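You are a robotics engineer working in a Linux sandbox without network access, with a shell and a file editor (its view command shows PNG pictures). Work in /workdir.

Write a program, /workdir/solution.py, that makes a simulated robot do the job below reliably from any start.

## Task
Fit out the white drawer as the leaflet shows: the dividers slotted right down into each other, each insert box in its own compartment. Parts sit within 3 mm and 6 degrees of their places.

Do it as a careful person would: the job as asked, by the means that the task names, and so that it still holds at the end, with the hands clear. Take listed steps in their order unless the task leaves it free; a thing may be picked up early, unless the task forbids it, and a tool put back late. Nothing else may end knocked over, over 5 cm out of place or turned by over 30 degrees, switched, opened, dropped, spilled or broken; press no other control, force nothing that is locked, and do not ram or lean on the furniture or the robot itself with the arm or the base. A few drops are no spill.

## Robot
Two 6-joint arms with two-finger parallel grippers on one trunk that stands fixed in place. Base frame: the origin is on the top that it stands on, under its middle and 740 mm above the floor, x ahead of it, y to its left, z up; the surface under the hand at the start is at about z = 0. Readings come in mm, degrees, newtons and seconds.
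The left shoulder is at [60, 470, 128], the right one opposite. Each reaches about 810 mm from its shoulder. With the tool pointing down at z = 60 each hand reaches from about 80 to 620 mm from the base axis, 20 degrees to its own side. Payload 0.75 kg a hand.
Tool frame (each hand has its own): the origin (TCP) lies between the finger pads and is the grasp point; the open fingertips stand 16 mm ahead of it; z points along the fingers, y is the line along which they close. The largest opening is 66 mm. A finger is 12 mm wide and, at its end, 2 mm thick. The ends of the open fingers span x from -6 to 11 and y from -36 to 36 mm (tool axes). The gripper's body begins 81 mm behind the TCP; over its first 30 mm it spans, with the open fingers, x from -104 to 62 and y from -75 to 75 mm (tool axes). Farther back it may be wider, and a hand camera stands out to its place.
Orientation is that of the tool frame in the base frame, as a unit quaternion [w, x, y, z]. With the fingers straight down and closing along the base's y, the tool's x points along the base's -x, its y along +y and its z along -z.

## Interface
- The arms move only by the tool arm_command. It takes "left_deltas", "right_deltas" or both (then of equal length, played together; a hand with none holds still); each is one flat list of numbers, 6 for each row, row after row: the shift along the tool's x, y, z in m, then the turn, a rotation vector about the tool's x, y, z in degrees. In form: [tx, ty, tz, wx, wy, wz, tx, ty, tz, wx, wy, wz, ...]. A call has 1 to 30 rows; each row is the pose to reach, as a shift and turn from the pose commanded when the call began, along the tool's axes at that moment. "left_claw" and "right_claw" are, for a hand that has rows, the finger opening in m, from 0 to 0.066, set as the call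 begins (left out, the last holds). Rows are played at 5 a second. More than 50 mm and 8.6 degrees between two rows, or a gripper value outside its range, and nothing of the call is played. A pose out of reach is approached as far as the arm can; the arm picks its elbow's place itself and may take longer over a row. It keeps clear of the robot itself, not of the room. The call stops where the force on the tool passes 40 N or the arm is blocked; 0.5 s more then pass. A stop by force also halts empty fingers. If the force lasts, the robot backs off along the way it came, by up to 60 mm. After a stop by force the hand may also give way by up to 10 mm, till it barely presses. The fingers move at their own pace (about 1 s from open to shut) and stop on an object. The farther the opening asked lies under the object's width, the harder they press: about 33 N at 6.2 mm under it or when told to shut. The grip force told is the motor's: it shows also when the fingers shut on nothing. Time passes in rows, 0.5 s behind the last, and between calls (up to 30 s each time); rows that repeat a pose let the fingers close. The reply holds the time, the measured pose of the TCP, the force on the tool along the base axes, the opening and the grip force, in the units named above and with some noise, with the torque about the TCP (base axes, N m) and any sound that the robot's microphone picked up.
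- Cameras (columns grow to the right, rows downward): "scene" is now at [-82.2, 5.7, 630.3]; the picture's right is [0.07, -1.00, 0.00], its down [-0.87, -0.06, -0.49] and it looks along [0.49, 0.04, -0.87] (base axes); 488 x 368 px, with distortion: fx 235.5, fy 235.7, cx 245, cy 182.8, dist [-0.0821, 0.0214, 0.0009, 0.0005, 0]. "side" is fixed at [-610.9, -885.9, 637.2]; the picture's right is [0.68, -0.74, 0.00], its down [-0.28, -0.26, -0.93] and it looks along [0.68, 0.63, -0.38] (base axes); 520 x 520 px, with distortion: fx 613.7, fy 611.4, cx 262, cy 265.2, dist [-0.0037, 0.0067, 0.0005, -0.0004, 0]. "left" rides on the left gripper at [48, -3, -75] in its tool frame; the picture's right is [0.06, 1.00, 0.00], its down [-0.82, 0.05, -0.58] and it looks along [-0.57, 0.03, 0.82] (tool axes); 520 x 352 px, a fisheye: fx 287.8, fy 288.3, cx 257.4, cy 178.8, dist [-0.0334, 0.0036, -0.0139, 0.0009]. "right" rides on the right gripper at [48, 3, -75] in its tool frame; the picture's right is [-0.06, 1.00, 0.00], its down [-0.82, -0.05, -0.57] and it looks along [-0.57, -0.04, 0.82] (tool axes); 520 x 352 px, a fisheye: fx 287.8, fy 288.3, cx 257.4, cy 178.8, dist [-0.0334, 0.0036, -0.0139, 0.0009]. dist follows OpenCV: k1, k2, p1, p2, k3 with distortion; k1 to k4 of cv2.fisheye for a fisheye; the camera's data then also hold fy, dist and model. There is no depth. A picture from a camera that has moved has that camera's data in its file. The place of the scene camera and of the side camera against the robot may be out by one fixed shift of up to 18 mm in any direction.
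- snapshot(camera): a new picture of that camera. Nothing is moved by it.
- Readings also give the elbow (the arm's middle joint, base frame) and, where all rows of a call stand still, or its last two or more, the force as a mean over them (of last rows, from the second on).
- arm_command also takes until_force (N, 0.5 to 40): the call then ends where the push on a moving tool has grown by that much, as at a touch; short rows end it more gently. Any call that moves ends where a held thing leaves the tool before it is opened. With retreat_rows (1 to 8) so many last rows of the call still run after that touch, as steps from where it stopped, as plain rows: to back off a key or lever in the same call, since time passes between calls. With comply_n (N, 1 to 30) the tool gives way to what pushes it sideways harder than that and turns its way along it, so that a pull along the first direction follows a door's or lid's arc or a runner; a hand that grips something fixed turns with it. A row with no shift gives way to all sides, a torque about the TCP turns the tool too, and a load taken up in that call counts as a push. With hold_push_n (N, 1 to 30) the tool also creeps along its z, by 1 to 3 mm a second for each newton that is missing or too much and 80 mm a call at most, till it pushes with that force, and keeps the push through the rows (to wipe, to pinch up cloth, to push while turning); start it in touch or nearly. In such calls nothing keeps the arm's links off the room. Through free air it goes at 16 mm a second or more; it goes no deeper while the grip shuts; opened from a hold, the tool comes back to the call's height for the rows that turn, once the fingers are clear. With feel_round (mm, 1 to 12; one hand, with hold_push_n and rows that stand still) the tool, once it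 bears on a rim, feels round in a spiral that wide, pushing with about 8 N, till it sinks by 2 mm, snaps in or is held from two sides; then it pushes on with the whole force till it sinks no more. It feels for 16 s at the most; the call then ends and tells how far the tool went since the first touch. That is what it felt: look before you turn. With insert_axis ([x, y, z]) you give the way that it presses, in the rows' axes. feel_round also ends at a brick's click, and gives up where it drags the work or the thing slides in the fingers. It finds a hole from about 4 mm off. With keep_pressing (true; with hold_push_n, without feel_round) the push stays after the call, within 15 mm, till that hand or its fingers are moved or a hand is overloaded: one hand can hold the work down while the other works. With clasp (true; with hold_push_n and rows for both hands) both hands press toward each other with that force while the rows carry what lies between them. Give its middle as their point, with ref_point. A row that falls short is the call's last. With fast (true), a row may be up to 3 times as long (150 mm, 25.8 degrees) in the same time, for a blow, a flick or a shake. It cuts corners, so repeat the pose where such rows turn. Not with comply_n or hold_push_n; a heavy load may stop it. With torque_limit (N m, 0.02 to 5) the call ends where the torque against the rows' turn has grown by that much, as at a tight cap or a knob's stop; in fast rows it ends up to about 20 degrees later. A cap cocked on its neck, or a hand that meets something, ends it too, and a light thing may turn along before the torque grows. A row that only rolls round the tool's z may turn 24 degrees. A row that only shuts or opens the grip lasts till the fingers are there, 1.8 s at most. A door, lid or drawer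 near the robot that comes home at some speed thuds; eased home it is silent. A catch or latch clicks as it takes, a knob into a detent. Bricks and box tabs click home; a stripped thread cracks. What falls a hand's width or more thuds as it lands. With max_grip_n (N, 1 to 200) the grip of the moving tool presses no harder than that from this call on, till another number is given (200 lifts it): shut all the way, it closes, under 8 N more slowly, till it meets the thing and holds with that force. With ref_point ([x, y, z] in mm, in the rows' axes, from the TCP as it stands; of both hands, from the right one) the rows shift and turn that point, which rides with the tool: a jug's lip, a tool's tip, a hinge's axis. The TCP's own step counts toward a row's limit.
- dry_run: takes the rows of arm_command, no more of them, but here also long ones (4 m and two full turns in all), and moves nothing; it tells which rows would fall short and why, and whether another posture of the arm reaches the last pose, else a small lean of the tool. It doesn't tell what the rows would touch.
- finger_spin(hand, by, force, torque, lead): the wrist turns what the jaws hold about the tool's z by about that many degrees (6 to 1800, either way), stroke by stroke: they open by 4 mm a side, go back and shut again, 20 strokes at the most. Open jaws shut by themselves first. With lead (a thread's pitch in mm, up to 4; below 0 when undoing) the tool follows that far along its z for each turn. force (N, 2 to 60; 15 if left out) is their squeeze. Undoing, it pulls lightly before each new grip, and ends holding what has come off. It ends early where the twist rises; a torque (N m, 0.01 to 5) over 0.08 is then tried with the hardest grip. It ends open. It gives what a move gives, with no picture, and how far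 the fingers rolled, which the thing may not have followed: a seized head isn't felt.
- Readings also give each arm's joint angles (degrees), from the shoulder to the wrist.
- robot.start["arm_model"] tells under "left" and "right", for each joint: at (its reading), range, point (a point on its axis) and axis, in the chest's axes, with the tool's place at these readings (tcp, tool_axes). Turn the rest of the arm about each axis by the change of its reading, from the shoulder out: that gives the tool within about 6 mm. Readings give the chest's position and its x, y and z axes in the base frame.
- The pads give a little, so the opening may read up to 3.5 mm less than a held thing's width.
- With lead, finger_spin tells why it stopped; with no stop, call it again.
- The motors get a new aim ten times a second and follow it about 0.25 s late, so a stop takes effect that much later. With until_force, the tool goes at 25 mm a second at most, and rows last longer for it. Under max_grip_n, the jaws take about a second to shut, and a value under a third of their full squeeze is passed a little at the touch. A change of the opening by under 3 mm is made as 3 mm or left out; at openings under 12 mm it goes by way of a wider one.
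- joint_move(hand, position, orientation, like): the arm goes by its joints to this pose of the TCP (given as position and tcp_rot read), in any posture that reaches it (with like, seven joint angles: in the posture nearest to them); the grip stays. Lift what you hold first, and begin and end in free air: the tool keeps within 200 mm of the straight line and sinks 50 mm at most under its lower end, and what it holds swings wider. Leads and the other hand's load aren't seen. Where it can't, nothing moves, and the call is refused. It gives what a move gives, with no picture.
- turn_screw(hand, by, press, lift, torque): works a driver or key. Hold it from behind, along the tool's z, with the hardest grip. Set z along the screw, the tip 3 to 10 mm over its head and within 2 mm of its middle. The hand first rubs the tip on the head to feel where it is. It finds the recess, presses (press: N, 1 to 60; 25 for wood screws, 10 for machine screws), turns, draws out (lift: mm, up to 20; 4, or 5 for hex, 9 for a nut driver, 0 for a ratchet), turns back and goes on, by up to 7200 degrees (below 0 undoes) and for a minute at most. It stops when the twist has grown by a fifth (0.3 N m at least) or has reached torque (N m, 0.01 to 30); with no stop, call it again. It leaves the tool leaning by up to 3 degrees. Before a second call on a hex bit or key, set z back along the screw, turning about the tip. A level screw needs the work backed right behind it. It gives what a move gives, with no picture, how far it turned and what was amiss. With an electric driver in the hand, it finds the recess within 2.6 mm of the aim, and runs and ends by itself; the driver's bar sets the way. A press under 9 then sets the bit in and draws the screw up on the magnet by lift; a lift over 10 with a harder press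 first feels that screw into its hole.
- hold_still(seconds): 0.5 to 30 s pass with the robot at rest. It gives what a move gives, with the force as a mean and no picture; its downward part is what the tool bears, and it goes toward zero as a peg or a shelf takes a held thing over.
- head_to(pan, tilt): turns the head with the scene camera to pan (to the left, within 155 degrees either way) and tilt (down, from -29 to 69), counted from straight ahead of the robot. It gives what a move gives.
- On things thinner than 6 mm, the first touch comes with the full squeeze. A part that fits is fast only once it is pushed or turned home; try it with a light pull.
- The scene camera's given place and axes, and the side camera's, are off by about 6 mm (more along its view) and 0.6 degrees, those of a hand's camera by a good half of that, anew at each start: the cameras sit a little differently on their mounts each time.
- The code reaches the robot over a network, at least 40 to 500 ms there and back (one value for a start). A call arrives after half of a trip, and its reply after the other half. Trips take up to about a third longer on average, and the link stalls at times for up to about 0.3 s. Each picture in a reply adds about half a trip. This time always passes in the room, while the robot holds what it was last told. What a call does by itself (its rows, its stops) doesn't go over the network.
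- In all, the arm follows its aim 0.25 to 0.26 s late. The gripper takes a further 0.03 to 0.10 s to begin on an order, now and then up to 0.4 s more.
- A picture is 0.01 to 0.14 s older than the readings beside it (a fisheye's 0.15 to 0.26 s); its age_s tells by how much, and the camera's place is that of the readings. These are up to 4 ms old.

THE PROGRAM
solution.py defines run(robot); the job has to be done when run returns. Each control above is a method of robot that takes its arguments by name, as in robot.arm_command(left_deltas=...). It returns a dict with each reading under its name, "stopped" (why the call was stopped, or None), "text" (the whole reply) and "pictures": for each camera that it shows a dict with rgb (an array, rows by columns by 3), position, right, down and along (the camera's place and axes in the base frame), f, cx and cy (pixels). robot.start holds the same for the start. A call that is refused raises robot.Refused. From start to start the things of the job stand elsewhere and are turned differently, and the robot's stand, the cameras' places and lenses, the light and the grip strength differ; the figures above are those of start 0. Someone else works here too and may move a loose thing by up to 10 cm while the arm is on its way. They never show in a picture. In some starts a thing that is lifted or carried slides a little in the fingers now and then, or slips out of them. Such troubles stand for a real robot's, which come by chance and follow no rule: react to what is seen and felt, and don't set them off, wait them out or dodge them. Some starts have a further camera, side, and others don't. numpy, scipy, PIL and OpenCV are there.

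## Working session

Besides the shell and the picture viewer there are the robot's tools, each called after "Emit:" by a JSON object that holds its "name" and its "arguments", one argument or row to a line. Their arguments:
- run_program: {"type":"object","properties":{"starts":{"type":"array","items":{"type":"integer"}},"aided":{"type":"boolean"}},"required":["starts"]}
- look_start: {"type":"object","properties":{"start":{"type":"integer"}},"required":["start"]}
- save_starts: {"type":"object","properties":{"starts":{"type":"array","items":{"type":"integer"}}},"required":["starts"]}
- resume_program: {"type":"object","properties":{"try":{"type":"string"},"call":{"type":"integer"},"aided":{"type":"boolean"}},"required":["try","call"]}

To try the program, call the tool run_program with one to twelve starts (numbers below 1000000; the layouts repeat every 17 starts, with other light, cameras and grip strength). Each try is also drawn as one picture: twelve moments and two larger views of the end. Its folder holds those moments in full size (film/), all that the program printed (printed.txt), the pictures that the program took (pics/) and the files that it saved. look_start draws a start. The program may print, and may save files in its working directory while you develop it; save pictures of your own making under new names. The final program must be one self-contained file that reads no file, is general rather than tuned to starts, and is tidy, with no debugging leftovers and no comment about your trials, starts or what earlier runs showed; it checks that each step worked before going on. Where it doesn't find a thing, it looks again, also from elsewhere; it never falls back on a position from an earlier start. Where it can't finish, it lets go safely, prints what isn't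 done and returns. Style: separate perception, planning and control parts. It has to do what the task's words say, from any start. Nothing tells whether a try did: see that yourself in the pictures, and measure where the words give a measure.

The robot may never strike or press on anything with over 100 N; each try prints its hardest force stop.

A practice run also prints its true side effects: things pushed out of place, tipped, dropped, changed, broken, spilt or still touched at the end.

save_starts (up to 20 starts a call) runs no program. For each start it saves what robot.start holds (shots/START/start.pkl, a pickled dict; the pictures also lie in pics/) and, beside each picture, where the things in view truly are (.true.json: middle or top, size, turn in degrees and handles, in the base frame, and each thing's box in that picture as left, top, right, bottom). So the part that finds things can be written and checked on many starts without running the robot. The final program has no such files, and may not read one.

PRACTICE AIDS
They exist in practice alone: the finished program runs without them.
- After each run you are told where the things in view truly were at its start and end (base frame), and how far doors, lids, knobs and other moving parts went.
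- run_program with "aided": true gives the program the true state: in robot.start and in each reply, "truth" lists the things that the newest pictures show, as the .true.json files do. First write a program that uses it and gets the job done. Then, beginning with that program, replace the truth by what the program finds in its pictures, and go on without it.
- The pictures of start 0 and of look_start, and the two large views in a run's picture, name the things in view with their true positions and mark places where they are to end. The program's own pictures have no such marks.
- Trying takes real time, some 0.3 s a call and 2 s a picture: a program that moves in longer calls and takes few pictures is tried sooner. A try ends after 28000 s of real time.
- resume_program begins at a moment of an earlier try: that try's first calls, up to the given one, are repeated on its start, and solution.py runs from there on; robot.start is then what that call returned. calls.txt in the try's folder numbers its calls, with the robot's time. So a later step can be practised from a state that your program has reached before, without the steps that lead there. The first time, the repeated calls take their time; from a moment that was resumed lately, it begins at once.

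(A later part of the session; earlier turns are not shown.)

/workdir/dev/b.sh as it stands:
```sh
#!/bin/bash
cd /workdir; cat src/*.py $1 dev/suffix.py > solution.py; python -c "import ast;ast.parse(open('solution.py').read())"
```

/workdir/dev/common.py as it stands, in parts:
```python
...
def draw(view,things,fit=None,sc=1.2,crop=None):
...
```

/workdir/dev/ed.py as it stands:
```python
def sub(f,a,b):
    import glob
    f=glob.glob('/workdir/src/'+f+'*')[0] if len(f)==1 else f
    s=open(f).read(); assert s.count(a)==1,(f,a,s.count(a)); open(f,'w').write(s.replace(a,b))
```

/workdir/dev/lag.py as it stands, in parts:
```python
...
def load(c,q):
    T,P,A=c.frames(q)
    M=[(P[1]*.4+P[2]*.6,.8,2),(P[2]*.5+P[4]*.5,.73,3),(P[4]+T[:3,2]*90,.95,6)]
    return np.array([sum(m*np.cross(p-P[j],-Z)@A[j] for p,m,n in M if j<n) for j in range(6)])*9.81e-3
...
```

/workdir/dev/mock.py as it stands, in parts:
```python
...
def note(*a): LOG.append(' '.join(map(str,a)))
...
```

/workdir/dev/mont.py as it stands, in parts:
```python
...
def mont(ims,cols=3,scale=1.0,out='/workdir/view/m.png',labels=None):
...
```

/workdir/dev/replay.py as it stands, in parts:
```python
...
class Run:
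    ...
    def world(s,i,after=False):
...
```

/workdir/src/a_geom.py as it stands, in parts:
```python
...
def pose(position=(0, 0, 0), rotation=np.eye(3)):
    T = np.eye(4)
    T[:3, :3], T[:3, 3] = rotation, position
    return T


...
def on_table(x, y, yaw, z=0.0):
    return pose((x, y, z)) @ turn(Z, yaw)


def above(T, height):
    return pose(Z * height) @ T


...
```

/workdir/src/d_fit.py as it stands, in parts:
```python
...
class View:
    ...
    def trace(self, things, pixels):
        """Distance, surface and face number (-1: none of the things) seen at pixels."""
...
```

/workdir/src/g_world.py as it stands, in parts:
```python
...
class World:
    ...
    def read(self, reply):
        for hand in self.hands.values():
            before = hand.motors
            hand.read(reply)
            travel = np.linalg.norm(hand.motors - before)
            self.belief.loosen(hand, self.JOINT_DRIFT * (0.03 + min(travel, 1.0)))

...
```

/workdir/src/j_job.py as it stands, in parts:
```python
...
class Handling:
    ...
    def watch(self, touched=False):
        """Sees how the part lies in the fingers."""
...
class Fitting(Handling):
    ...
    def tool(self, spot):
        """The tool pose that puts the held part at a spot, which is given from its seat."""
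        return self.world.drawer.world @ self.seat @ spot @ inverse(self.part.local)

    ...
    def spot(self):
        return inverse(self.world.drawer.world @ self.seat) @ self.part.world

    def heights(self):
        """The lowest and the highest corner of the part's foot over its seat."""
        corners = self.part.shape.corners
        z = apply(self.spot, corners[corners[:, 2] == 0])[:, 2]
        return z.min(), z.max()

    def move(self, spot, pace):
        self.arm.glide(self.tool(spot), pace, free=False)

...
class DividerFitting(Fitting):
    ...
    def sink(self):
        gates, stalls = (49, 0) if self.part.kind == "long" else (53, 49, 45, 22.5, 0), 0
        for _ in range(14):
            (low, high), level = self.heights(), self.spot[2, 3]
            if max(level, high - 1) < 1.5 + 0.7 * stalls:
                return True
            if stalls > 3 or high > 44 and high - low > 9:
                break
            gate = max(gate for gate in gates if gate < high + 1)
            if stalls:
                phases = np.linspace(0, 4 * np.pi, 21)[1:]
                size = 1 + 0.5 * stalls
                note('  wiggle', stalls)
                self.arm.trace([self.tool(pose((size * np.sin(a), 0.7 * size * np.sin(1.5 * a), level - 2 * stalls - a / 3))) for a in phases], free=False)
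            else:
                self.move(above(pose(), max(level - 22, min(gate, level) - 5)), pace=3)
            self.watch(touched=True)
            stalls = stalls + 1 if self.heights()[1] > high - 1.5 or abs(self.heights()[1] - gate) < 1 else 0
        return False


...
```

```bash
cd /workdir && python - <<'E'
exec(open('dev/ed.py').read())
s=open('src/j_job.py').read()
a=s.index('        gates, stalls = (49, 0)'); b=s.index('\n\n# =====',a)
s=s[:a]+'''        """Lowers the board past each height at which it may catch: rims, the other boards' edges, the floor."""
        gates = (49, 0) if self.part.kind == "long" else (53, 49, 45, 22.5, 0)
        stalls, lead = 0, np.zeros(2)
        for _ in range(14):
            (low, high), level = self.heights(), self.spot[2, 3]
            if max(level, high - 1) < 1.5 + 0.7 * min(stalls, 2):
                return True
            if stalls > 3 or high > 44 and high - low > 9:
                break
            gate = max(gate for gate in gates if gate < high + 1)
            if stalls:
                lead = np.clip(lead * (stalls > 1) - self.spot[:2, 3], -3.5, 3.5)
                note('  wiggle', stalls)
                self.sway(high + 1.5, level - 5 - stalls / 2, 1.2 + 0.4 * stalls, lead)
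            else:
                self.move(above(pose(), max(level - 22, min(gate, level) - 5)), pace=3)
            self.watch(touched=True)
            stalls = stalls + 1 if self.heights()[1] > high - 1.5 or abs(self.heights()[1] - gate) < 1 else 0
        return False

    def sway(self, top, bottom, size, lead):
        """Goes down from side to side. The soft arm strays as it presses, so it is led the other way."""
        spots = []
        for t in np.linspace(0, 1, 27)[1:]:
            x, y, yaw = size * np.sin(np.pi * t * np.array([6, 8, 3])) * (1, 0.8, 0.3) + np.append(lead * t, 0)
            spots.append(on_table(x, y, yaw, top + (bottom - top) * t))
        self.arm.trace([self.tool(spot) for spot in spots], free=False)
'''+s[b:]
open('src/j_job.py','w').write(s)
E
dev/b.sh; cat dev/mock.py | head -60; time python dev/mock.py 0 2>&1 | tail -5
```

```text
exec(open('/workdir/dev/common.py').read())
import traceback
_D6=D6; LOG=[]
def note(*a): LOG.append(' '.join(map(str,a)))
class Mock:
    class Refused(Exception): pass
    def __init__(s,n):
        s.start=start(n); s.W=World(s.start); s.q={h:s.W.hands[h].motors for h in HANDS}; s.w={h:66 for h in HANDS}; s.t=0; s.n=0
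    def arm_command(s,**k):
        s.n+=1
        for h in HANDS:
            if h+'_deltas' in k:
                c=s.W.hands[h].chain; rows=np.reshape(k[h+'_deltas'],(-1,6)); T=c.forward(s.q[h]); s.t+=len(rows)*.2+1
                P=[T]+[nudge(T,np.r_[x[:3]*1000,np.radians(x[3:])]) for x in rows]
                g=np.max(list(map(gap,P,P[1:])),0); assert g[0]<50 and g[1]<8.6 and len(rows)<=30,g
                s.q[h]=c.solve(P[-1])
                if h+'_claw' in k: s.w[h]=k[h+'_claw']*1000 or (45 if k.get('max_grip_n',200)<100 else 4.8)
        r={'stopped':None}
        for h in HANDS:
            r[h+'_joint angles']=np.insert(np.degrees(s.q[h]),2,0); r[h+'_position']=s.W.hands[h].chain.forward(s.q[h])[:3,3]; r[h+'_width']=s.w[h]; r[h+'_ft_force']=[0,0,0]
        return r
Play.lag=lambda s,q,d:np.zeros(6)
Worker.look_over=Worker.look=lambda s,*a,**k:None
def cal(s,a):
        n=a.name
        s.world.cameras[n]=Frame(inverse(a.hand.world)@Picture(s.robot.start['pictures'][n]).given,a.hand); a.travel(parking(a.hand))
Worker.calibrate=cal
def sur(s):
    if not s.world.things:
        s.world.things=true_things(truth(N))
        for t in s.world.things: s.world.belief.reset(t,spread(1,1))
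    w=s.world; w.missing=[]; w.drawer,=w.of_kind('drawer'); w.plan={'red':[(-81,-54),(81,54)],'blue':[(27,-54),(-27,0)]}
Worker.survey=sur
if __name__=='__main__':
  for N in map(int,sys.argv[1:]) if sys.argv[1:] else range(17):
    R=Mock(N); LOG.clear(); t0=time.time()
    try: run(R)
    except Exception: print(LOG[-1],traceback.format_exc(limit=-2)[-400:])
    print(N,'t %.0f calls %d real %.0f'%(R.t,R.n,time.time()-t0),'lookouts',''.join('-' if 'None' in l else '+' for l in LOG if 'lookout' in l))
    riders = list(tracked) + [view.camera for view in views]
                                                      ^^^^^
TypeError: 'NoneType' object is not iterable

0 t 55 calls 17 real 1 lookouts +
real	0m1.625s
user	0m1.566s
sys	0m0.057s
```

```bash
cd /workdir && sed -i 's/^Worker.look_over=Worker.look=/Worker.inspect=Worker.look_over=Worker.look=/' dev/mock.py && time python dev/mock.py 2>&1 | grep -v "fitted out"; dev/b.sh
```

```text
0 t 485 calls 146 real 5 lookouts +++++++++
1 t 480 calls 148 real 8 lookouts +++++++++
2 t 502 calls 155 real 7 lookouts +++++++++
3 t 495 calls 150 real 8 lookouts +++++++++
4 t 490 calls 151 real 6 lookouts +++++++++
5 t 496 calls 149 real 6 lookouts +++++++++
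6 t 519 calls 157 real 5 lookouts +++++++++
7 t 476 calls 147 real 4 lookouts +++++++++
8 t 516 calls 159 real 5 lookouts +++++++++
9 t 500 calls 152 real 5 lookouts +++++++++
10 t 477 calls 146 real 5 lookouts +++++++++
11 t 495 calls 154 real 6 lookouts +++++++++
12 t 491 calls 150 real 5 lookouts +++++++++
13 t 473 calls 148 real 5 lookouts +++++++++
14 t 487 calls 148 real 6 lookouts +++++++++
15 t 476 calls 147 real 5 lookouts +++++++++
16 t 501 calls 156 real 4 lookouts +++++++++
real	1m36.160s
user	1m36.044s
sys	0m0.044s
```

Emit:
{"name": "run_program", "arguments": {
  "starts": [123,105,116,200,201,202,203,204,205,206,207,208],
  "aided": true
}}

```text
start 123: the program ran to its end; ended at 637 s after 254 calls; force stops 10, the hardest at 64 N; side effects: none; picture: runs/019_start123/film.png
truly, at the start (base frame, mm): white drawer middle [300.0, 85.0, 31.0], turned -94.0 degrees; long divider middle [191.0, 382.0, 29.0], turned -109.0 degrees; long divider middle [248.0, 363.0, 29.0], turned -109.0 degrees; short divider middle [232.0, -196.0, 29.0], turned -67.0 degrees; short divider middle [278.0, -176.0, 29.0], turned -67.0 degrees; short divider middle [324.0, -156.0, 29.0], turned -67.0 degrees; red insert box middle [406.0, 361.0, 30.0], turned 44.0 degrees; red insert box middle [437.0, -103.0, 30.0], turned 58.0 degrees; blue insert box middle [431.0, -251.0, 30.0], turned -173.0 degrees; blue insert box middle [399.0, 279.0, 30.0], turned -110.0 degrees; wide slotted holder middle [278.0, -176.0, 11.0], turned -67.0 degrees; leaflet middle [599.0, 100.0, 133.0], turned -90.0 degrees; short slotted holder middle [219.0, 373.0, 11.0], turned -109.0 degrees
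truly, at the end (base frame, mm): white drawer middle [300.0, 85.0, 31.0], turned -94.0 degrees; long divider middle [282.0, 86.0, 32.0], turned -94.0 degrees; long divider middle [284.0, 338.0, 3.0], turned -110.0 degrees; short divider middle [232.0, -196.0, 29.0], turned -67.0 degrees; short divider middle [278.0, -176.0, 29.0], turned -67.0 degrees; short divider middle [324.0, -156.0, 29.0], turned -67.0 degrees; red insert box middle [406.0, 361.0, 30.0], turned 44.0 degrees; red insert box middle [437.0, -103.0, 30.0], turned 58.0 degrees; blue insert box middle [431.0, -251.0, 30.0], turned -173.0 degrees; blue insert box middle [399.0, 279.0, 30.0], turned -110.0 degrees; short slotted holder middle [219.0, 373.0, 11.0], turned -109.0 degrees; wide slotted holder middle [278.0, -176.0, 11.0], turned -67.0 degrees
Trouble: stopped in row 9 (left hand): the held thing left the tool; the commanded pose is now the measured one
Trouble: stopped in row 5 (left hand): the force on the tool passed its limit at 61 N (the readings are from after the stop); the commanded pose is now the measured one
Trouble: stopped in row 5 (left hand): the force on the tool passed its limit at 61 N (the readings are from after the stop); the commanded pose is now the measured one
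Trouble: stopped in row 5 (left hand): the force on the tool passed its limit at 49 N (the readings are from after the stop); the commanded pose is now the measured one
Trouble: stopped in row 6 (left hand): the force on the tool passed its limit at 48 N (the readings are from after the stop); the commanded pose is now the measured one
Trouble: stopped in row 4 (left hand): the force on the tool passed its limit at 40 N (the readings are from after the stop); the commanded pose is now the measured one
Trouble: stopped in row 5 (left hand): the force on the tool passed its limit at 49 N (the readings are from after the stop); the commanded pose is now the measured one
Trouble: stopped in row 5 (left hand): the force on the tool passed its limit at 64 N (the readings are from after the stop); the commanded pose is now the measured one
Trouble: stopped in row 5 (left hand): the force on the tool passed its limit at 61 N (the readings are from after the stop); the commanded pose is now the measured one
Trouble: stopped in row 5 (left hand): the force on the tool passed its limit at 64 N (the readings are from after the stop); the commanded pose is now the measured one
Trouble: stopped in row 5 (left hand): the force on the tool passed its limit at 62 N (the readings are from after the stop); the commanded pose is now the measured one
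Not done: 1 x long divider, 3 x short divider, 2 x red insert box, 2 x blue insert box

start 105: the program ran to its end; ended at 696 s after 398 calls; force stops 0; side effects: none; picture: runs/019_start105/film.png
truly, at the start (base frame, mm): white drawer middle [289.0, 36.0, 31.0], turned -99.0 degrees; long divider middle [199.0, 381.0, 29.0], turned -87.0 degrees; long divider middle [259.0, 384.0, 29.0], turned -87.0 degrees; short divider middle [158.0, -216.0, 29.0], turned -94.0 degrees; short divider middle [208.0, -220.0, 29.0], turned -94.0 degrees; short divider middle [258.0, -224.0, 29.0], turned -94.0 degrees; red insert box middle [362.0, 256.0, 30.0], turned -55.0 degrees; red insert box middle [352.0, -171.0, 30.0], turned -76.0 degrees; blue insert box middle [479.0, -281.0, 30.0], turned -38.0 degrees; blue insert box middle [532.0, 310.0, 30.0], turned -9.0 degrees; wide slotted holder middle [208.0, -220.0, 11.0], turned -94.0 degrees; leaflet middle [533.0, 11.0, 133.0], turned -89.0 degrees; short slotted holder middle [229.0, 382.0, 11.0], turned -87.0 degrees
truly, at the end (base frame, mm): white drawer middle [289.0, 36.0, 31.0], turned -99.0 degrees; long divider middle [323.0, 31.0, 32.0], turned -99.0 degrees; long divider middle [270.0, 38.0, 32.0], turned -99.0 degrees; short divider middle [304.0, 88.0, 32.0], turned 172.0 degrees; short divider middle [297.0, 35.0, 32.0], turned 172.0 degrees; short divider middle [289.0, -18.0, 32.0], turned 172.0 degrees; red insert box middle [256.0, 122.0, 39.0], turned -8.0 degrees; red insert box middle [338.0, -53.0, 39.0], turned -9.0 degrees; blue insert box middle [238.0, 15.0, 39.0], turned -8.0 degrees; blue insert box middle [299.0, 62.0, 39.0], turned -100.0 degrees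; short slotted holder middle [227.0, 383.0, 11.0], turned -87.0 degrees; wide slotted holder middle [207.0, -220.0, 11.0], turned -94.0 degrees
The drawer is fitted out.

start 116: the program ran to its end; ended at 774 s after 375 calls; force stops 0; side effects: none; picture: runs/019_start116/film.png
truly, at the start (base frame, mm): white drawer middle [260.0, -48.0, 31.0], turned -88.0 degrees; long divider middle [160.0, 263.0, 29.0], turned -115.0 degrees; long divider middle [214.0, 237.0, 29.0], turned -115.0 degrees; short divider middle [184.0, -284.0, 29.0], turned -83.0 degrees; short divider middle [234.0, -278.0, 29.0], turned -83.0 degrees; short divider middle [283.0, -272.0, 29.0], turned -83.0 degrees; red insert box middle [310.0, 227.0, 30.0], turned 1.0 degrees; red insert box middle [373.0, -237.0, 30.0], turned 114.0 degrees; blue insert box middle [449.0, -342.0, 30.0], turned 160.0 degrees; blue insert box middle [366.0, 153.0, 30.0], turned 66.0 degrees; wide slotted holder middle [234.0, -278.0, 11.0], turned -83.0 degrees; leaflet middle [533.0, -71.0, 133.0], turned -94.0 degrees; short slotted holder middle [187.0, 250.0, 11.0], turned -115.0 degrees
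truly, at the end (base frame, mm): white drawer middle [261.0, -49.0, 31.0], turned -88.0 degrees; long divider middle [296.0, -47.0, 32.0], turned -88.0 degrees; long divider middle [242.0, -49.0, 32.0], turned -88.0 degrees; short divider middle [271.0, -102.0, 32.0], turned -178.0 degrees; short divider middle [270.0, -48.0, 32.0], turned -178.0 degrees; short divider middle [268.0, 6.0, 32.0], turned -178.0 degrees; red insert box middle [214.0, 30.0, 39.0], turned 92.0 degrees; red insert box middle [326.0, -128.0, 39.0], turned 179.0 degrees; blue insert box middle [215.0, -77.0, 39.0], turned -177.0 degrees; blue insert box middle [268.0, -22.0, 39.0], turned 2.0 degrees; wide slotted holder middle [231.0, -279.0, 11.0], turned -83.0 degrees; short slotted holder middle [187.0, 250.0, 11.0], turned -115.0 degrees
The drawer is fitted out.

start 200: the program ran to its end; ended at 719 s after 401 calls; force stops 0; side effects: none; picture: runs/019_start200/film.png
truly, at the start (base frame, mm): white drawer middle [292.0, -50.0, 31.0], turned -90.0 degrees; long divider middle [178.0, 249.0, 29.0], turned -91.0 degrees; long divider middle [238.0, 248.0, 29.0], turned -91.0 degrees; short divider middle [139.0, -255.0, 29.0], turned -108.0 degrees; short divider middle [186.0, -271.0, 29.0], turned -108.0 degrees; short divider middle [234.0, -286.0, 29.0], turned -108.0 degrees; red insert box middle [322.0, 292.0, 30.0], turned 21.0 degrees; red insert box middle [439.0, -137.0, 30.0], turned -113.0 degrees; blue insert box middle [446.0, -392.0, 30.0], turned -88.0 degrees; blue insert box middle [399.0, 167.0, 30.0], turned -64.0 degrees; wide slotted holder middle [186.0, -271.0, 11.0], turned -108.0 degrees; leaflet middle [604.0, -91.0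, 133.0], turned -89.0 degrees; short slotted holder middle [208.0, 248.0, 11.0], turned -91.0 degrees
truly, at the end (base frame, mm): white drawer middle [292.0, -50.0, 31.0], turned -90.0 degrees; long divider middle [327.0, -49.0, 32.0], turned -90.0 degrees; long divider middle [273.0, -50.0, 32.0], turned -90.0 degrees; short divider middle [300.0, -103.0, 32.0], turned -179.0 degrees; short divider middle [300.0, -49.0, 32.0], turned -180.0 degrees; short divider middle [300.0, 5.0, 32.0], turned -179.0 degrees; red insert box middle [245.0, 32.0, 39.0], turned 89.0 degrees; red insert box middle [355.0, -129.0, 39.0], turned -90.0 degrees; blue insert box middle [245.0, -75.0, 39.0], turned -90.0 degrees; blue insert box middle [301.0, -23.0, 39.0], turned -90.0 degrees; wide slotted holder middle [186.0, -271.0, 11.0], turned -108.0 degrees; short slotted holder middle [205.0, 249.0, 11.0], turned -91.0 degrees
Trouble: the red insert box is not seen where it should be
The drawer is fitted out.

start 201: the program ran to its end; ended at 809 s after 380 calls; force stops 0; side effects: none; picture: runs/019_start201/film.png
truly, at the start (base frame, mm): white drawer middle [260.0, -48.0, 31.0], turned -88.0 degrees; long divider middle [160.0, 263.0, 29.0], turned -115.0 degrees; long divider middle [214.0, 237.0, 29.0], turned -115.0 degrees; short divider middle [184.0, -284.0, 29.0], turned -83.0 degrees; short divider middle [234.0, -278.0, 29.0], turned -83.0 degrees; short divider middle [283.0, -272.0, 29.0], turned -83.0 degrees; red insert box middle [310.0, 227.0, 30.0], turned 1.0 degrees; red insert box middle [373.0, -237.0, 30.0], turned 114.0 degrees; blue insert box middle [449.0, -342.0, 30.0], turned 160.0 degrees; blue insert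 box middle [366.0, 153.0, 30.0], turned 66.0 degrees; wide slotted holder middle [234.0, -278.0, 11.0], turned -83.0 degrees; leaflet middle [533.0, -71.0, 133.0], turned -94.0 degrees; short slotted holder middle [187.0, 250.0, 11.0], turned -115.0 degrees
truly, at the end (base frame, mm): white drawer middle [260.0, -48.0, 31.0], turned -88.0 degrees; long divider middle [296.0, -46.0, 32.0], turned -88.0 degrees; long divider middle [242.0, -48.0, 32.0], turned -88.0 degrees; short divider middle [271.0, -101.0, 32.0], turned -178.0 degrees; short divider middle [269.0, -47.0, 32.0], turned -178.0 degrees; short divider middle [267.0, 7.0, 32.0], turned -177.0 degrees; red insert box middle [211.0, 31.0, 39.0], turned 93.0 degrees; red insert box middle [324.0, -125.0, 39.0], turned -178.0 degrees; blue insert box middle [217.0, -74.0, 39.0], turned -177.0 degrees; blue insert box middle [268.0, -21.0, 39.0], turned 3.0 degrees; wide slotted holder middle [232.0, -279.0, 11.0], turned -84.0 degrees; short slotted holder middle [187.0, 250.0, 11.0], turned -115.0 degrees
The drawer is fitted out.

start 202: the program ran to its end; ended at 703 s after 367 calls; force stops 0; side effects: none; picture: runs/019_start202/film.png
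truly, at the start (base frame, mm): white drawer middle [330.0, -37.0, 31.0], turned 88.0 degrees; long divider middle [201.0, 257.0, 29.0], turned -72.0 degrees; long divider middle [258.0, 276.0, 29.0], turned -72.0 degrees; short divider middle [89.0, -269.0, 29.0], turned -96.0 degrees; short divider middle [138.0, -274.0, 29.0], turned -96.0 degrees; short divider middle [188.0, -279.0, 29.0], turned -96.0 degrees; red insert box middle [481.0, 274.0, 30.0], turned -86.0 degrees; red insert box middle [350.0, -227.0, 30.0], turned -86.0 degrees; blue insert box middle [430.0, -266.0, 30.0], turned 82.0 degrees; blue insert box middle [344.0, 138.0, 30.0], turned -76.0 degrees; leaflet middle [549.0, 0.0, 133.0], turned -90.0 degrees; short slotted holder middle [229.0, 267.0, 11.0], turned -72.0 degrees; wide slotted holder middle [138.0, -274.0, 11.0], turned -96.0 degrees
truly, at the end (base frame, mm): white drawer middle [330.0, -38.0, 31.0], turned 88.0 degrees; long divider middle [349.0, -38.0, 32.0], turned -92.0 degrees; long divider middle [296.0, -36.0, 32.0], turned -92.0 degrees; short divider middle [325.0, 18.0, 32.0], turned 178.0 degrees; short divider middle [320.0, -90.0, 32.0], turned 178.0 degrees; short divider middle [322.0, -36.0, 32.0], turned 178.0 degrees; red insert box middle [272.0, 47.0, 39.0], turned -93.0 degrees; red insert box middle [373.0, -121.0, 39.0], turned -92.0 degrees; blue insert box middle [321.0, -65.0, 39.0], turned 177.0 degrees; blue insert box middle [377.0, -12.0, 39.0], turned -4.0 degrees; short slotted holder middle [229.0, 267.0, 11.0], turned -72.0 degrees; wide slotted holder middle [141.0, -274.0, 11.0], turned -96.0 degrees
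The drawer is fitted out.

start 203: the program ran to its end; ended at 697 s after 371 calls; force stops 0; side effects: none; picture: runs/019_start203/film.png
truly, at the start (base frame, mm): white drawer middle [257.0, 4.0, 31.0], turned 4.0 degrees; long divider middle [187.0, 225.0, 29.0], turned -56.0 degrees; long divider middle [237.0, 259.0, 29.0], turned -56.0 degrees; short divider middle [151.0, -232.0, 29.0], turned -108.0 degrees; short divider middle [198.0, -247.0, 29.0], turned -108.0 degrees; short divider middle [246.0, -262.0, 29.0], turned -108.0 degrees; red insert box middle [352.0, 271.0, 30.0], turned 164.0 degrees; red insert box middle [337.0, -277.0, 30.0], turned 29.0 degrees; blue insert box middle [385.0, -361.0, 30.0], turned 89.0 degrees; blue insert box middle [376.0, 181.0, 30.0], turned 131.0 degrees; short slotted holder middle [212.0, 242.0, 11.0], turned -56.0 degrees; leaflet middle [551.0, -69.0, 133.0], turned -89.0 degrees; wide slotted holder middle [198.0, -247.0, 11.0], turned -108.0 degrees
truly, at the end (base frame, mm): white drawer middle [257.0, 3.0, 31.0], turned 4.0 degrees; long divider middle [255.0, 39.0, 32.0], turned 4.0 degrees; long divider middle [259.0, -15.0, 32.0], turned 4.0 degrees; short divider middle [311.0, 15.0, 32.0], turned -86.0 degrees; short divider middle [257.0, 12.0, 32.0], turned -86.0 degrees; short divider middle [203.0, 8.0, 32.0], turned -86.0 degrees; red insert box middle [335.0, 70.0, 39.0], turned 93.0 degrees; red insert box middle [179.0, -48.0, 39.0], turned 96.0 degrees; blue insert box middle [289.0, -40.0, 39.0], turned -176.0 degrees; blue insert box middle [231.0, 10.0, 39.0], turned 94.0 degrees; short slotted holder middle [212.0, 242.0, 11.0], turned -56.0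 degrees; wide slotted holder middle [200.0, -248.0, 11.0], turned -108.0 degrees
The drawer is fitted out.

start 204: the program ran to its end; ended at 588 s after 356 calls; force stops 0; side effects: none; picture: runs/019_start204/film.png
truly, at the start (base frame, mm): white drawer middle [232.0, 21.0, 31.0], turned -96.0 degrees; long divider middle [242.0, 324.0, 29.0], turned -66.0 degrees; long divider middle [296.0, 348.0, 29.0], turned -66.0 degrees; short divider middle [154.0, -259.0, 29.0], turned -75.0 degrees; short divider middle [202.0, -246.0, 29.0], turned -75.0 degrees; short divider middle [251.0, -233.0, 29.0], turned -75.0 degrees; red insert box middle [451.0, 290.0, 30.0], turned 143.0 degrees; red insert box middle [340.0, -191.0, 30.0], turned -115.0 degrees; blue insert box middle [516.0, -387.0, 30.0], turned 123.0 degrees; blue insert box middle [394.0, 210.0, 30.0], turned 0.0 degrees; leaflet middle [549.0, 0.0, 133.0], turned -90.0 degrees; wide slotted holder middle [202.0, -246.0, 11.0], turned -75.0 degrees; short slotted holder middle [269.0, 336.0, 11.0], turned -66.0 degrees
truly, at the end (base frame, mm): white drawer middle [232.0, 21.0, 31.0], turned -96.0 degrees; long divider middle [267.0, 18.0, 32.0], turned -96.0 degrees; long divider middle [213.0, 23.0, 32.0], turned -96.0 degrees; short divider middle [235.0, -33.0, 32.0], turned 175.0 degrees; short divider middle [245.0, 75.0, 32.0], turned 175.0 degrees; short divider middle [240.0, 21.0, 32.0], turned 174.0 degrees; red insert box middle [193.0, 107.0, 39.0], turned 174.0 degrees; red insert box middle [285.0, -65.0, 39.0], turned -98.0 degrees; blue insert box middle [184.0, 0.0, 39.0], turned 85.0 degrees; blue insert box middle [243.0, 47.0, 39.0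], turned -95.0 degrees; short slotted holder middle [268.0, 336.0, 11.0], turned -66.0 degrees; wide slotted holder middle [202.0, -246.0, 11.0], turned -75.0 degrees
The drawer is fitted out.

start 205: the program ran to its end; ended at 594 s after 368 calls; force stops 0; side effects: none; picture: runs/019_start205/film.png
truly, at the start (base frame, mm): white drawer middle [291.0, -99.0, 31.0], turned -95.0 degrees; long divider middle [201.0, 162.0, 29.0], turned -58.0 degrees; long divider middle [252.0, 194.0, 29.0], turned -58.0 degrees; short divider middle [177.0, -350.0, 29.0], turned -84.0 degrees; short divider middle [227.0, -345.0, 29.0], turned -84.0 degrees; short divider middle [276.0, -339.0, 29.0], turned -84.0 degrees; red insert box middle [403.0, 313.0, 30.0], turned 133.0 degrees; red insert box middle [377.0, -285.0, 30.0], turned 49.0 degrees; blue insert box middle [488.0, -373.0, 30.0], turned 137.0 degrees; blue insert box middle [409.0, 98.0, 30.0], turned -176.0 degrees; short slotted holder middle [227.0, 178.0, 11.0], turned -58.0 degrees; wide slotted holder middle [227.0, -345.0, 11.0], turned -84.0 degrees; leaflet middle [598.0, -94.0, 133.0], turned -91.0 degrees
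truly, at the end (base frame, mm): white drawer middle [291.0, -99.0, 31.0], turned -95.0 degrees; long divider middle [273.0, -96.0, 32.0], turned -95.0 degrees; long divider middle [326.0, -101.0, 32.0], turned -95.0 degrees; short divider middle [294.0, -152.0, 32.0], turned 175.0 degrees; short divider middle [300.0, -98.0, 32.0], turned 175.0 degrees; short divider middle [305.0, -45.0, 32.0], turned 175.0 degrees; red insert box middle [254.0, -13.0, 39.0], turned 176.0 degrees; red insert box middle [346.0, -184.0, 39.0], turned 85.0 degrees; blue insert box middle [242.0, -120.0, 39.0], turned 174.0 degrees; blue insert box middle [303.0, -73.0, 39.0], turned 175.0 degrees; wide slotted holder middle [226.0, -345.0, 11.0], turned -84.0 degrees; short slotted holder middle [227.0, 178.0, 11.0], turned -59.0 degrees
The drawer is fitted out.

start 206: the program ran to its end; ended at 656 s after 372 calls; force stops 0; side effects: none; picture: runs/019_start206/film.png
truly, at the start (base frame, mm): white drawer middle [276.0, 54.0, 31.0], turned -106.0 degrees; long divider middle [243.0, 352.0, 29.0], turned -70.0 degrees; long divider middle [299.0, 372.0, 29.0], turned -70.0 degrees; short divider middle [160.0, -178.0, 29.0], turned -124.0 degrees; short divider middle [201.0, -206.0, 29.0], turned -124.0 degrees; short divider middle [242.0, -234.0, 29.0], turned -124.0 degrees; red insert box middle [461.0, 346.0, 30.0], turned -173.0 degrees; red insert box middle [455.0, -126.0, 30.0], turned 75.0 degrees; blue insert box middle [340.0, -206.0, 30.0], turned -160.0 degrees; blue insert box middle [427.0, 252.0, 30.0], turned 157.0 degrees; wide slotted holder middle [201.0, -206.0, 11.0], turned -124.0 degrees; short slotted holder middle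 [271.0, 362.0, 11.0], turned -70.0 degrees; leaflet middle [605.0, 34.0, 133.0], turned -90.0 degrees
truly, at the end (base frame, mm): white drawer middle [276.0, 54.0, 31.0], turned -106.0 degrees; long divider middle [310.0, 44.0, 32.0], turned -106.0 degrees; long divider middle [258.0, 59.0, 32.0], turned -106.0 degrees; short divider middle [299.0, 103.0, 32.0], turned 165.0 degrees; short divider middle [284.0, 52.0, 32.0], turned 164.0 degrees; short divider middle [270.0, 0.0, 32.0], turned 164.0 degrees; red insert box middle [254.0, 146.0, 39.0], turned 165.0 degrees; red insert box middle [315.0, -40.0, 39.0], turned 75.0 degrees; blue insert box middle [226.0, 41.0, 39.0], turned 164.0 degrees; blue insert box middle [292.0, 79.0, 39.0], turned 164.0 degrees; short slotted holder middle [270.0, 362.0, 11.0], turned -70.0 degrees; wide slotted holder middle [201.0, -206.0, 11.0], turned -124.0 degrees
Trouble: the short divider is not seen where it should be
The drawer is fitted out.

start 207: the program ran to its end; ended at 762 s after 389 calls; force stops 0; side effects: none; picture: runs/019_start207/film.png
truly, at the start (base frame, mm): white drawer middle [289.0, 36.0, 31.0], turned -99.0 degrees; long divider middle [199.0, 381.0, 29.0], turned -87.0 degrees; long divider middle [259.0, 384.0, 29.0], turned -87.0 degrees; short divider middle [158.0, -216.0, 29.0], turned -94.0 degrees; short divider middle [208.0, -220.0, 29.0], turned -94.0 degrees; short divider middle [258.0, -224.0, 29.0], turned -94.0 degrees; red insert box middle [362.0, 256.0, 30.0], turned -55.0 degrees; red insert box middle [352.0, -171.0, 30.0], turned -76.0 degrees; blue insert box middle [479.0, -281.0, 30.0], turned -38.0 degrees; blue insert box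 middle [532.0, 310.0, 30.0], turned -9.0 degrees; wide slotted holder middle [208.0, -220.0, 11.0], turned -94.0 degrees; leaflet middle [533.0, 11.0, 133.0], turned -89.0 degrees; short slotted holder middle [229.0, 382.0, 11.0], turned -87.0 degrees
truly, at the end (base frame, mm): white drawer middle [289.0, 36.0, 31.0], turned -99.0 degrees; long divider middle [323.0, 31.0, 32.0], turned -99.0 degrees; long divider middle [270.0, 39.0, 32.0], turned -99.0 degrees; short divider middle [305.0, 88.0, 32.0], turned 171.0 degrees; short divider middle [297.0, 35.0, 32.0], turned 171.0 degrees; short divider middle [289.0, -18.0, 32.0], turned 172.0 degrees; red insert box middle [256.0, 121.0, 39.0], turned -8.0 degrees; red insert box middle [338.0, -53.0, 39.0], turned -10.0 degrees; blue insert box middle [238.0, 16.0, 39.0], turned -9.0 degrees; blue insert box middle [301.0, 61.0, 39.0], turned -99.0 degrees; short slotted holder middle [227.0, 383.0, 11.0], turned -87.0 degrees; wide slotted holder middle [207.0, -220.0, 11.0], turned -94.0 degrees
The drawer is fitted out.

start 208: the program ran to its end; ended at 649 s after 399 calls; force stops 0; side effects: none; picture: runs/019_start208/film.png
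truly, at the start (base frame, mm): white drawer middle [300.0, 85.0, 31.0], turned -94.0 degrees; long divider middle [191.0, 382.0, 29.0], turned -109.0 degrees; long divider middle [248.0, 363.0, 29.0], turned -109.0 degrees; short divider middle [232.0, -196.0, 29.0], turned -67.0 degrees; short divider middle [278.0, -176.0, 29.0], turned -67.0 degrees; short divider middle [324.0, -156.0, 29.0], turned -67.0 degrees; red insert box middle [406.0, 361.0, 30.0], turned 44.0 degrees; red insert box middle [437.0, -103.0, 30.0], turned 58.0 degrees; blue insert box middle [431.0, -251.0, 30.0], turned -173.0 degrees; blue insert box middle [399.0, 279.0, 30.0], turned -110.0 degrees; wide slotted holder middle [278.0, -176.0, 11.0], turned -67.0 degrees; short slotted holder middle [219.0, 373.0, 11.0], turned -109.0 degrees; leaflet middle [599.0, 100.0, 133.0], turned -90.0 degrees
truly, at the end (base frame, mm): white drawer middle [301.0, 85.0, 31.0], turned -94.0 degrees; long divider middle [336.0, 83.0, 32.0], turned -94.0 degrees; long divider middle [282.0, 87.0, 32.0], turned -94.0 degrees; short divider middle [305.0, 31.0, 32.0], turned 176.0 degrees; short divider middle [312.0, 139.0, 32.0], turned 176.0 degrees; short divider middle [309.0, 85.0, 32.0], turned -4.0 degrees; red insert box middle [260.0, 170.0, 39.0], turned 86.0 degrees; red insert box middle [357.0, 0.0, 39.0], turned 85.0 degrees; blue insert box middle [252.0, 63.0, 39.0], turned 177.0 degrees; blue insert box middle [311.0, 113.0, 39.0], turned 176.0 degrees; short slotted holder middle [218.0, 373.0, 11.0], turned -109.0 degrees; wide slotted holder middle [278.0, -176.0, 11.0], turned -67.0 degrees
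The drawer is fitted out.
```

```bash
cd /workdir && awk '/^\[(7[0-9]|8[0-9]|9[0-9]|10[0-9]|11[0-9]) /' runs/019_start123/log.txt | cut -c1-210; python - <<'E'
import pickle
R=pickle.load(open('/workdir/runs/019_start123/rec.pkl','rb'))
for i in range(84,118):
    n,k,r=R['calls'][i]
    if n!='snapshot' and 'left_deltas' in k: print(i+1,len(k['left_deltas'])//6,{a:b for a,b in k.items() if 'deltas' not in a},r['left_position'],r['left_width'],r['left_grasp_force'],r['left_ft_force'],bool(r['stopped']))
E
```

```text
[71 143s] LOOK 19 long sup 0.92 all 0.96 blur 1.4; l[-0.2 -0.2  0.1  0.  -0.   0. ] f [ 0.  0.  0.  0.  0. -0.]
[71 143s]   approach 0 [-1.1 -0.1 -0.4  0.2 -0.2  0.2]
[72 146s]   width 4.80
[74 150s] STOP/SOUND stopped in row 9 (left hand): the held thing left the tool; the commanded pose is now the measured one None
[74 150s] TROUBLE stopped in row 9 (left hand): the held thing left the tool; the commanded pose is now the measured one
[76 154s]   width 0.00
[80 166s] stock drawer 0.97 long holder 0.66 long 0.85 short holder 0.82 short 0.93 short 0.93 short 0.93 red 0.96 blue 0.96 red 0.96 blue 0.89 leaflet 0.00
[80 166s] search long holder 0.54 0.91
[80 166s] found long holder [548.3 128.4  11. ] 83.38 0.00
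[82 174s] LOOK 20 drawer sup 0.98 all 0.98 blur 9.4; l[-0.3 -1.4 -0.9  0.1 -1.   0.1] f [ 0.5  0.7  0.   0.   0.  -0.1]
[82 174s] search long 0.00 0.00 6262.82
[82 174s] SEARCH 21 False
[84 184s] LOOK 22 drawer sup 0.96 all 0.92 blur 4.7; l[-3.1  0.9  1.1 -0.4 -1.2 -0.2] f [ 1.   0.6  0.   0.   0.  -0. ]
[84 184s] search long 0.00 0.00 5673.14
[84 184s] SEARCH 23 False
[86 194s] LOOK 24 drawer sup 0.99 all 0.99 blur 5.3; l[-3.4 -0.2 -1.6 -0.2 -1.2  0.2] f [0.2 0.2 0.  0.  0.  0. ]
[86 194s] search long 0.00 0.00 6168.38
[86 194s] SEARCH 25 False
[88 205s] LOOK 26 drawer sup 0.97 all 0.93 blur 4.6; l[-3.   0.6  1.1 -0.3 -1.2 -0.4] f [ 0.5  0.2  0.   0.   0.  -0.1]
[88 205s] search long 0.00 0.00 5532.74
[88 205s] SEARCH 27 False
[91 218s] LOOK 28 drawer sup 0.83 all 0.84 blur 12.3; r[ 0.8 -1.3  1.8  0.5 -0.1 -0. ] f [ 0.2 -0.1  0.  -0.  -0.  -0. ]
[91 218s] search long 0.00 0.00 3329.84
[91 218s] SEARCH 29 False
[94 232s] LOOK 30 drawer sup 0.92 all 0.96 blur 8.1; l[-4.7 -1.7 -0.7  0.  -1.3  0.2] f [-0.  -0.1  0.   0.   0.   0. ]
[94 232s] search long 0.50 0.82 5417.23
[94 232s]   slots 1.13 1.13 3
[94 232s] ! found long [282.6 332.4   4.1] 69.61 90.13
[94 232s] SEARCH 31 True
[97 245s] LOOK 32 short holder sup 0.92 all 0.93 blur 10.2; r[-1.3  2.  -3.8 -0.   0.1  0.2] f [-0.1 -1.  -0.  -0.   0.   0.2]
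[97 245s] inspect 0.87 l 0.00/0 z-0.3
[100 255s] LOOK 33 drawer sup 0.99 all 0.97 blur 8.6; l[-0.9 -0.6 -0.5  0.1  0.2  0.2] f [-0.1 -0.3  0.   0.   0.  -0. ]
[100 255s] inspect 0.99 l 0.98/77 z-1.1
[100 255s] === HANDOVER long left [27.  -3.  22.5] [-0. -1. -0.]
[103 264s] LOOK 34 long sup 0.88 all 0.93 blur 7.1; l[-2.2  0.2 -0.3  0.1 -0.7 -0.2] f [-0.5 -0.1 -0.5 -0.3  0.4 -0.1]
[103 264s]   slots 1.62 1.62 2
[105 267s] LOOK 35 long sup 0.87 all 0.91 blur 1.9; l[-0.  -0.1 -0.1  0.   0.  -0.1] f [ 0.  -0.1 -0.1  0.2  0.   0. ]
[105 267s]   slots 1.56 1.56 2
[105 267s]   approach 34 [-0.3  0.3 -0.1 -0.1  0.3  0.2]
[106 270s] STOP/SOUND stopped in row 5 (left hand): the force on the tool passed its limit at 61 N (the readings are from after the stop); the commanded pose is now the measured one None
[106 270s] TROUBLE stopped in row 5 (left hand): the force on the tool passed its limit at 61 N (the readings are from after the stop); the commanded pose is now the measured one
[111 281s] stock drawer 0.99 long 0.85 short holder 0.77 short 0.93 short 0.92 short 0.93 red 0.96 blue 0.96 red 0.96 blue 0.86 leaflet 0.00 long holder 0.89 long 0.88
[113 285s] LOOK 36 short holder sup 0.97 all 0.96 blur 12.4; r[ 0.1 -0.   0.3  0.1 -0.1 -0.1] f [ 0.  0.  0. -0.  0.  0.]
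[113 285s] inspect 0.87 l 0.00/0 z-0.7
[116 295s] LOOK 37 drawer sup 0.98 all 0.94 blur 10.6; l[-2.6 -0.7  0.1  0.3 -0.7 -0.1] f [-0.  -0.2  0.   0.   0.   0. ]
[116 295s] inspect 0.98 l 0.93/79 z-1.2
[116 295s] === HANDOVER long left [27.  -3.  22.5] [-0. -1. -0.]
[119 304s] LOOK 38 long sup 0.88 all 0.92 blur 6.7; l[-2.4 -0.1  0.1  0.2 -0.7 -0.2] f [-0.1  0.1 -0.2 -0.2  0.2  0.2]
[119 304s]   slots 1.61 1.61 2
85 24 {'left_claw': 0.066} [168.4, 317.4, 120.5] 65.9 0.0 [-0.6, 1.1, -1.8] False
87 24 {'left_claw': 0.066} [197.0, 449.3, 119.0] 65.9 0.1 [0.8, -0.5, 1.8] False
89 15 {} [254.8, 410.3, 257.5] 65.9 0.1 [-1.1, 0.6, -2.9] False
93 15 {'left_claw': 0.066} [176.3, 235.4, 120.8] 65.9 0.0 [0.4, 0.4, 0.7] False
95 15 {} [253.3, 402.9, 258.8] 65.9 0.1 [0.3, -0.8, -1.2] False
99 21 {'left_claw': 0.066} [221.5, 75.4, 120.3] 65.9 0.1 [-0.5, 2.9, 0.8] False
101 28 {'left_claw': np.float64(0.065)} [296.3, 353.6, 102.5] 65.9 0.1 [2.5, -1.3, 0.2] False
102 4 {'left_claw': np.float64(0.065)} [295.2, 356.8, 102.0] 65.9 0.2 [2.2, -1.0, 0.7] False
104 8 {} [293.2, 358.7, 50.7] 65.9 0.0 [0.7, -0.9, 1.3] False
106 6 {} [293.6, 357.9, 38.1] 65.9 0.1 [0.6, -1.3, 6.3] True
107 5 {'max_grip_n': 200, 'left_claw': 0.066} [291.9, 359.2, 38.3] 65.9 0.0 [-0.2, -0.3, -0.8] False
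108 8 {} [290.8, 358.8, 69.7] 65.9 0.0 [-0.1, -0.4, -2.7] False
110 22 {} [253.2, 406.3, 259.2] 65.9 0.0 [-0.4, -0.2, -2.1] False
115 21 {'left_claw': 0.066} [223.7, 73.6, 118.7] 65.9 0.1 [-0.5, 4.6, -1.2] False
117 28 {'left_claw': np.float64(0.065)} [293.9, 355.4, 101.7] 65.9 0.0 [2.8, -1.2, -1.1] False
118 4 {'left_claw': np.float64(0.065)} [293.3, 357.5, 102.1] 65.9 0.0 [2.5, -1.6, 0.3] False
```

```bash
cd /workdir && python - <<'E'
exec(open('dev/replay.py').read())
R=Run('runs/019_start123')
W,views,f=R.world(31)
im=draw(views[1],W.things,sc=1.3)
mont([im]+[cv2.imread('runs/019_start123/o%03d_left.jpg'%i) for i in (20,34,35)],2,1.0)
E
ls runs/019_start123/film
```

```text
00_0s.png
01_28s.png
02_76s.png
03_116s.png
04_150s.png
05_194s.png
06_245s.png
07_303s.png
08_360s.png
09_478s.png
10_557s.png
11_637s.png
```

View /workdir/view/m.png

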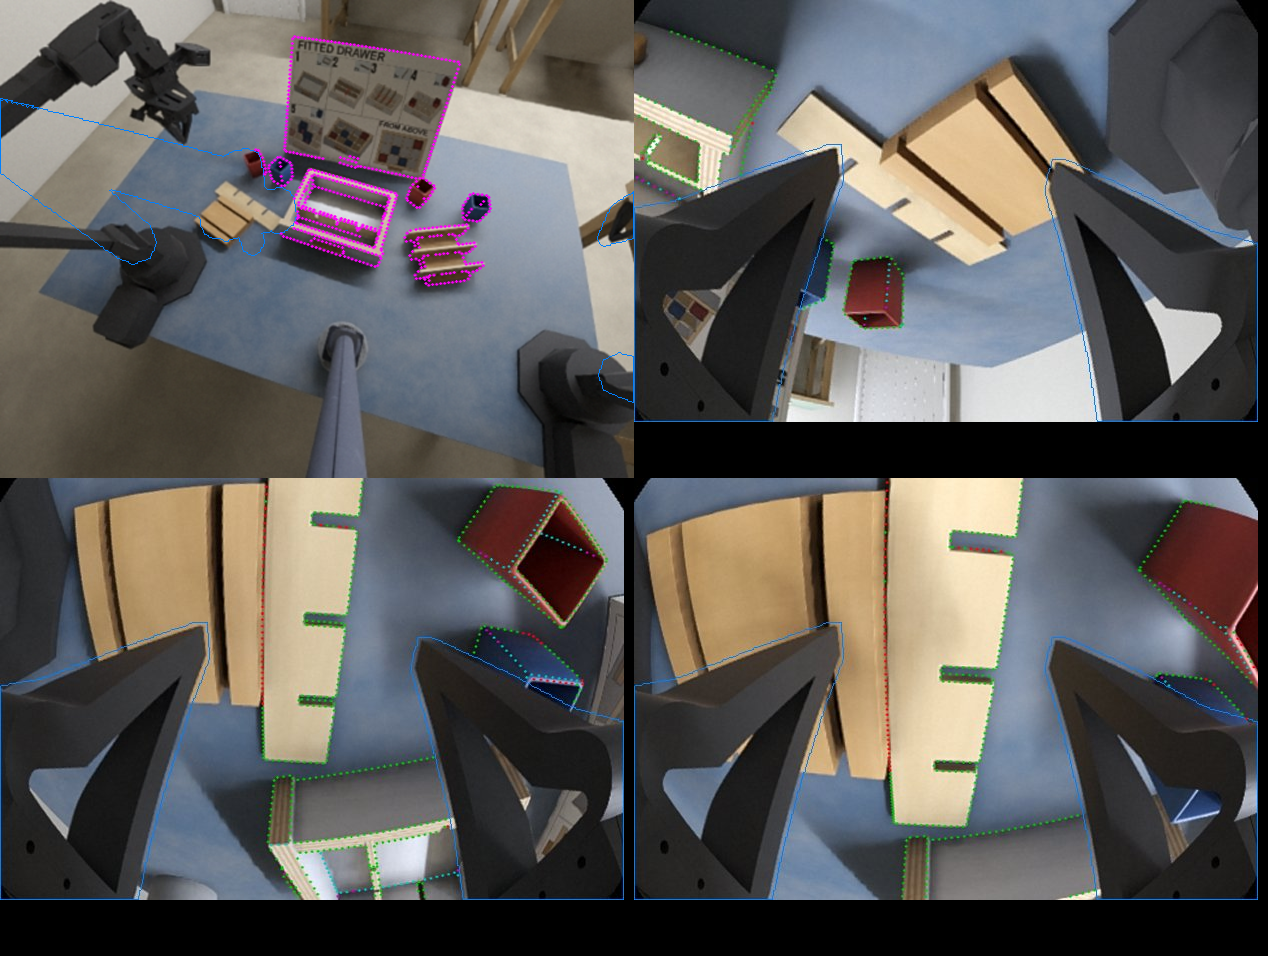

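```bash
cd /workdir && ls runs/019_start200 | grep -v jpg; python - <<'E'
import pickle
R=pickle.load(open('/workdir/runs/019_start200/rec.pkl','rb'))
t=[r['truth'] for n,k,r in R['calls'] if r.get('truth')][-1]
print(t[:3], len(t))
E
cat > dev/score.py <<'E'
import sys,pickle,numpy as np,re
SEATS={'long':[(0,-27),(0,27)],'short':[(-54,0),(0,0),(54,0)],'red':[(-81,-54),(81,54)],'blue':[(27,-54),(-27,0)]}
def score(t):
    (dc,dy),=[(c,y) for n,c,y in t if 'drawer' in n]; a=np.radians(dy); Rm=np.array([[np.cos(a),-np.sin(a)],[np.sin(a),np.cos(a)]]); out=[];worst=0;wa=0
    for n,c,y in t:
        k=n.split()[0]
        if k in SEATS and 'holder' not in n:
            p=Rm.T@(np.array(c[:2])-dc[:2])-(0,8); e=min((p-s for s in np.array(SEATS[k])),key=np.linalg.norm); z=c[2]-(31.5 if 'divider' in n else 39)
            ang=(y-dy+45)%90-45; d=np.linalg.norm([*e,z]); worst=max(worst,d); wa=max(wa,abs(ang)); out.append('%s%.1f'%(k[0],d)+('(%.1f,%.1f,%.1f)'%(*e,z) if d>2 else ''))
    return '%s n=%d worst %.1f mm %.1f deg: '%('OK  ' if len(out)==9 and worst<3 and wa<6 else 'FAIL',len(out),worst,wa)+' '.join(out)
if __name__=='__main__':
  for d in sys.argv[1:]:
    R=pickle.load(open(d+'/rec.pkl','rb')); t=[r['truth'] for n,k,r in R['calls'] if r.get('truth') and k.get('camera')=='scene'][-1]
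    print(d[5:],score([(x['name'],x['centre'],x['yaw']) for x in t])[:200])
E
python dev/score.py runs/019_* runs/018_start{117,123,139,143,149,36}
```

```text
calls.txt
film
film.png
log.txt
pics
printed.txt
rec.pkl
solution.py
[{'name': 'white drawer', 'centre': [292.0, -50.0, 31.0], 'size': [252.0, 202.0, 62.0], 'yaw': -90.0, 'tilt': 0, 'foot_top_z': [0.0, 62.0]}, {'name': 'long divider', 'centre': [327.0, -49.0, 32.0], 'size': [218.0, 6.0, 45.0], 'yaw': -90.0, 'tilt': 0, 'foot_top_z': [9.0, 54.0]}, {'name': 'long divider', 'centre': [273.0, -50.0, 32.0], 'size': [218.0, 6.0, 45.0], 'yaw': -90.0, 'tilt': 0, 'foot_top_z': [9.0, 54.0]}] 12
019_start105 OK   n=9 worst 2.2 mm 1.0 deg: l0.9 l1.1 s1.4 s0.6 s0.9 r1.2 r0.8 b2.0(1.7,-1.1,0.0) b2.2(-0.2,-2.2,0.0)
019_start116 OK   n=9 worst 1.8 mm 3.0 deg: l0.9 l0.8 s0.9 s1.3 s1.3 r1.8 r0.3 b1.1 b0.3
019_start123 FAIL n=9 worst 359.9 mm 42.0 deg: l1.1 l253.3(-251.3,-14.6,-28.5) s237.8(231.1,-56.2,-2.5) s208.2(207.9,-11.7,-2.5) s187.6(184.7,32.8,-2.5) r241.5(-201.7,132.5,-9.0) r131.1(97.0,87.8,-9.0) b359.9(299.
019_start200 OK   n=9 worst 2.2 mm 1.0 deg: l1.1 l0.5 s1.1 s1.1 s1.1 r1.4 r2.2(-2.0,1.0,0.0) b2.2(-2.0,-1.0,0.0) b1.0
019_start201 FAIL n=9 worst 3.3 mm 1.0 deg: l1.4 l1.3 s1.4 s1.3 s1.3 r0.4 r2.0 b3.3(-2.5,2.1,0.0) b1.0
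019_start202 OK   n=9 worst 2.2 mm 2.0 deg: l0.8 l1.3 s2.1(1.8,-1.0,0.5) s1.8 s1.8 r2.2(1.9,-1.1,0.0) r0.5 b0.3 b0.6
019_start203 OK   n=9 worst 2.1 mm 2.0 deg: l1.3 l1.3 s0.9 s1.3 s1.0 r1.6 r0.7 b2.1(1.9,0.9,0.0) b1.7
019_start204 OK   n=9 worst 1.8 mm 2.0 deg: l0.8 l0.5 s1.0 s1.4 s1.0 r1.8 r1.1 b1.2 b0.2
019_start205 OK   n=9 worst 2.2 mm 1.0 deg: l1.7 l1.2 s1.6 s2.0(-1.8,0.9,0.5) s1.7 r2.2(-1.4,1.6,0.0) r1.1 b2.1(-1.8,-1.0,0.0) b1.7
019_start206 OK   n=9 worst 2.0 mm 1.0 deg: l0.7 l0.6 s1.0 s0.6 s1.3 r1.5 r2.0 b1.7 b1.5
019_start207 OK   n=9 worst 2.2 mm 1.0 deg: l0.9 l0.6 s0.6 s0.6 s0.9 r2.2(2.2,0.1,0.0) r0.8 b1.4 b0.4
019_start208 OK   n=9 worst 2.1 mm 1.0 deg: l0.7 l0.8 s0.7 s1.1 s0.7 r1.2 r0.2 b2.1(-1.6,-1.3,0.0) b1.6
018_start117 OK   n=9 worst 1.3 mm 2.0 deg: l1.1 l1.0 s0.8 s0.8 s1.1 r1.1 r1.3 b0.8 b0.8
018_start123 OK   n=9 worst 1.8 mm 1.0 deg: l1.3 l1.5 s0.8 s1.4 s1.3 r1.8 r0.9 b0.8 b0.8
018_start139 OK   n=9 worst 1.6 mm 3.0 deg: l0.9 l1.2 s0.6 s0.6 s0.9 r1.1 r0.6 b0.6 b1.6
018_start143 OK   n=9 worst 2.1 mm 0.0 deg: l0.8 l0.8 s0.5 s0.5 s0.5 r1.0 r2.1(-2.1,0.4,0.0) b0.5 b1.8
018_start149 OK   n=9 worst 2.0 mm 1.0 deg: l1.1 l1.1 s1.1 s1.1 s1.1 r0.0 r2.0 b1.0 b1.0
018_start36 OK   n=9 worst 1.6 mm 2.0 deg: l0.7 l1.6 s0.7 s1.3 s0.6 r1.0 r0.7 b0.4 b1.5
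```

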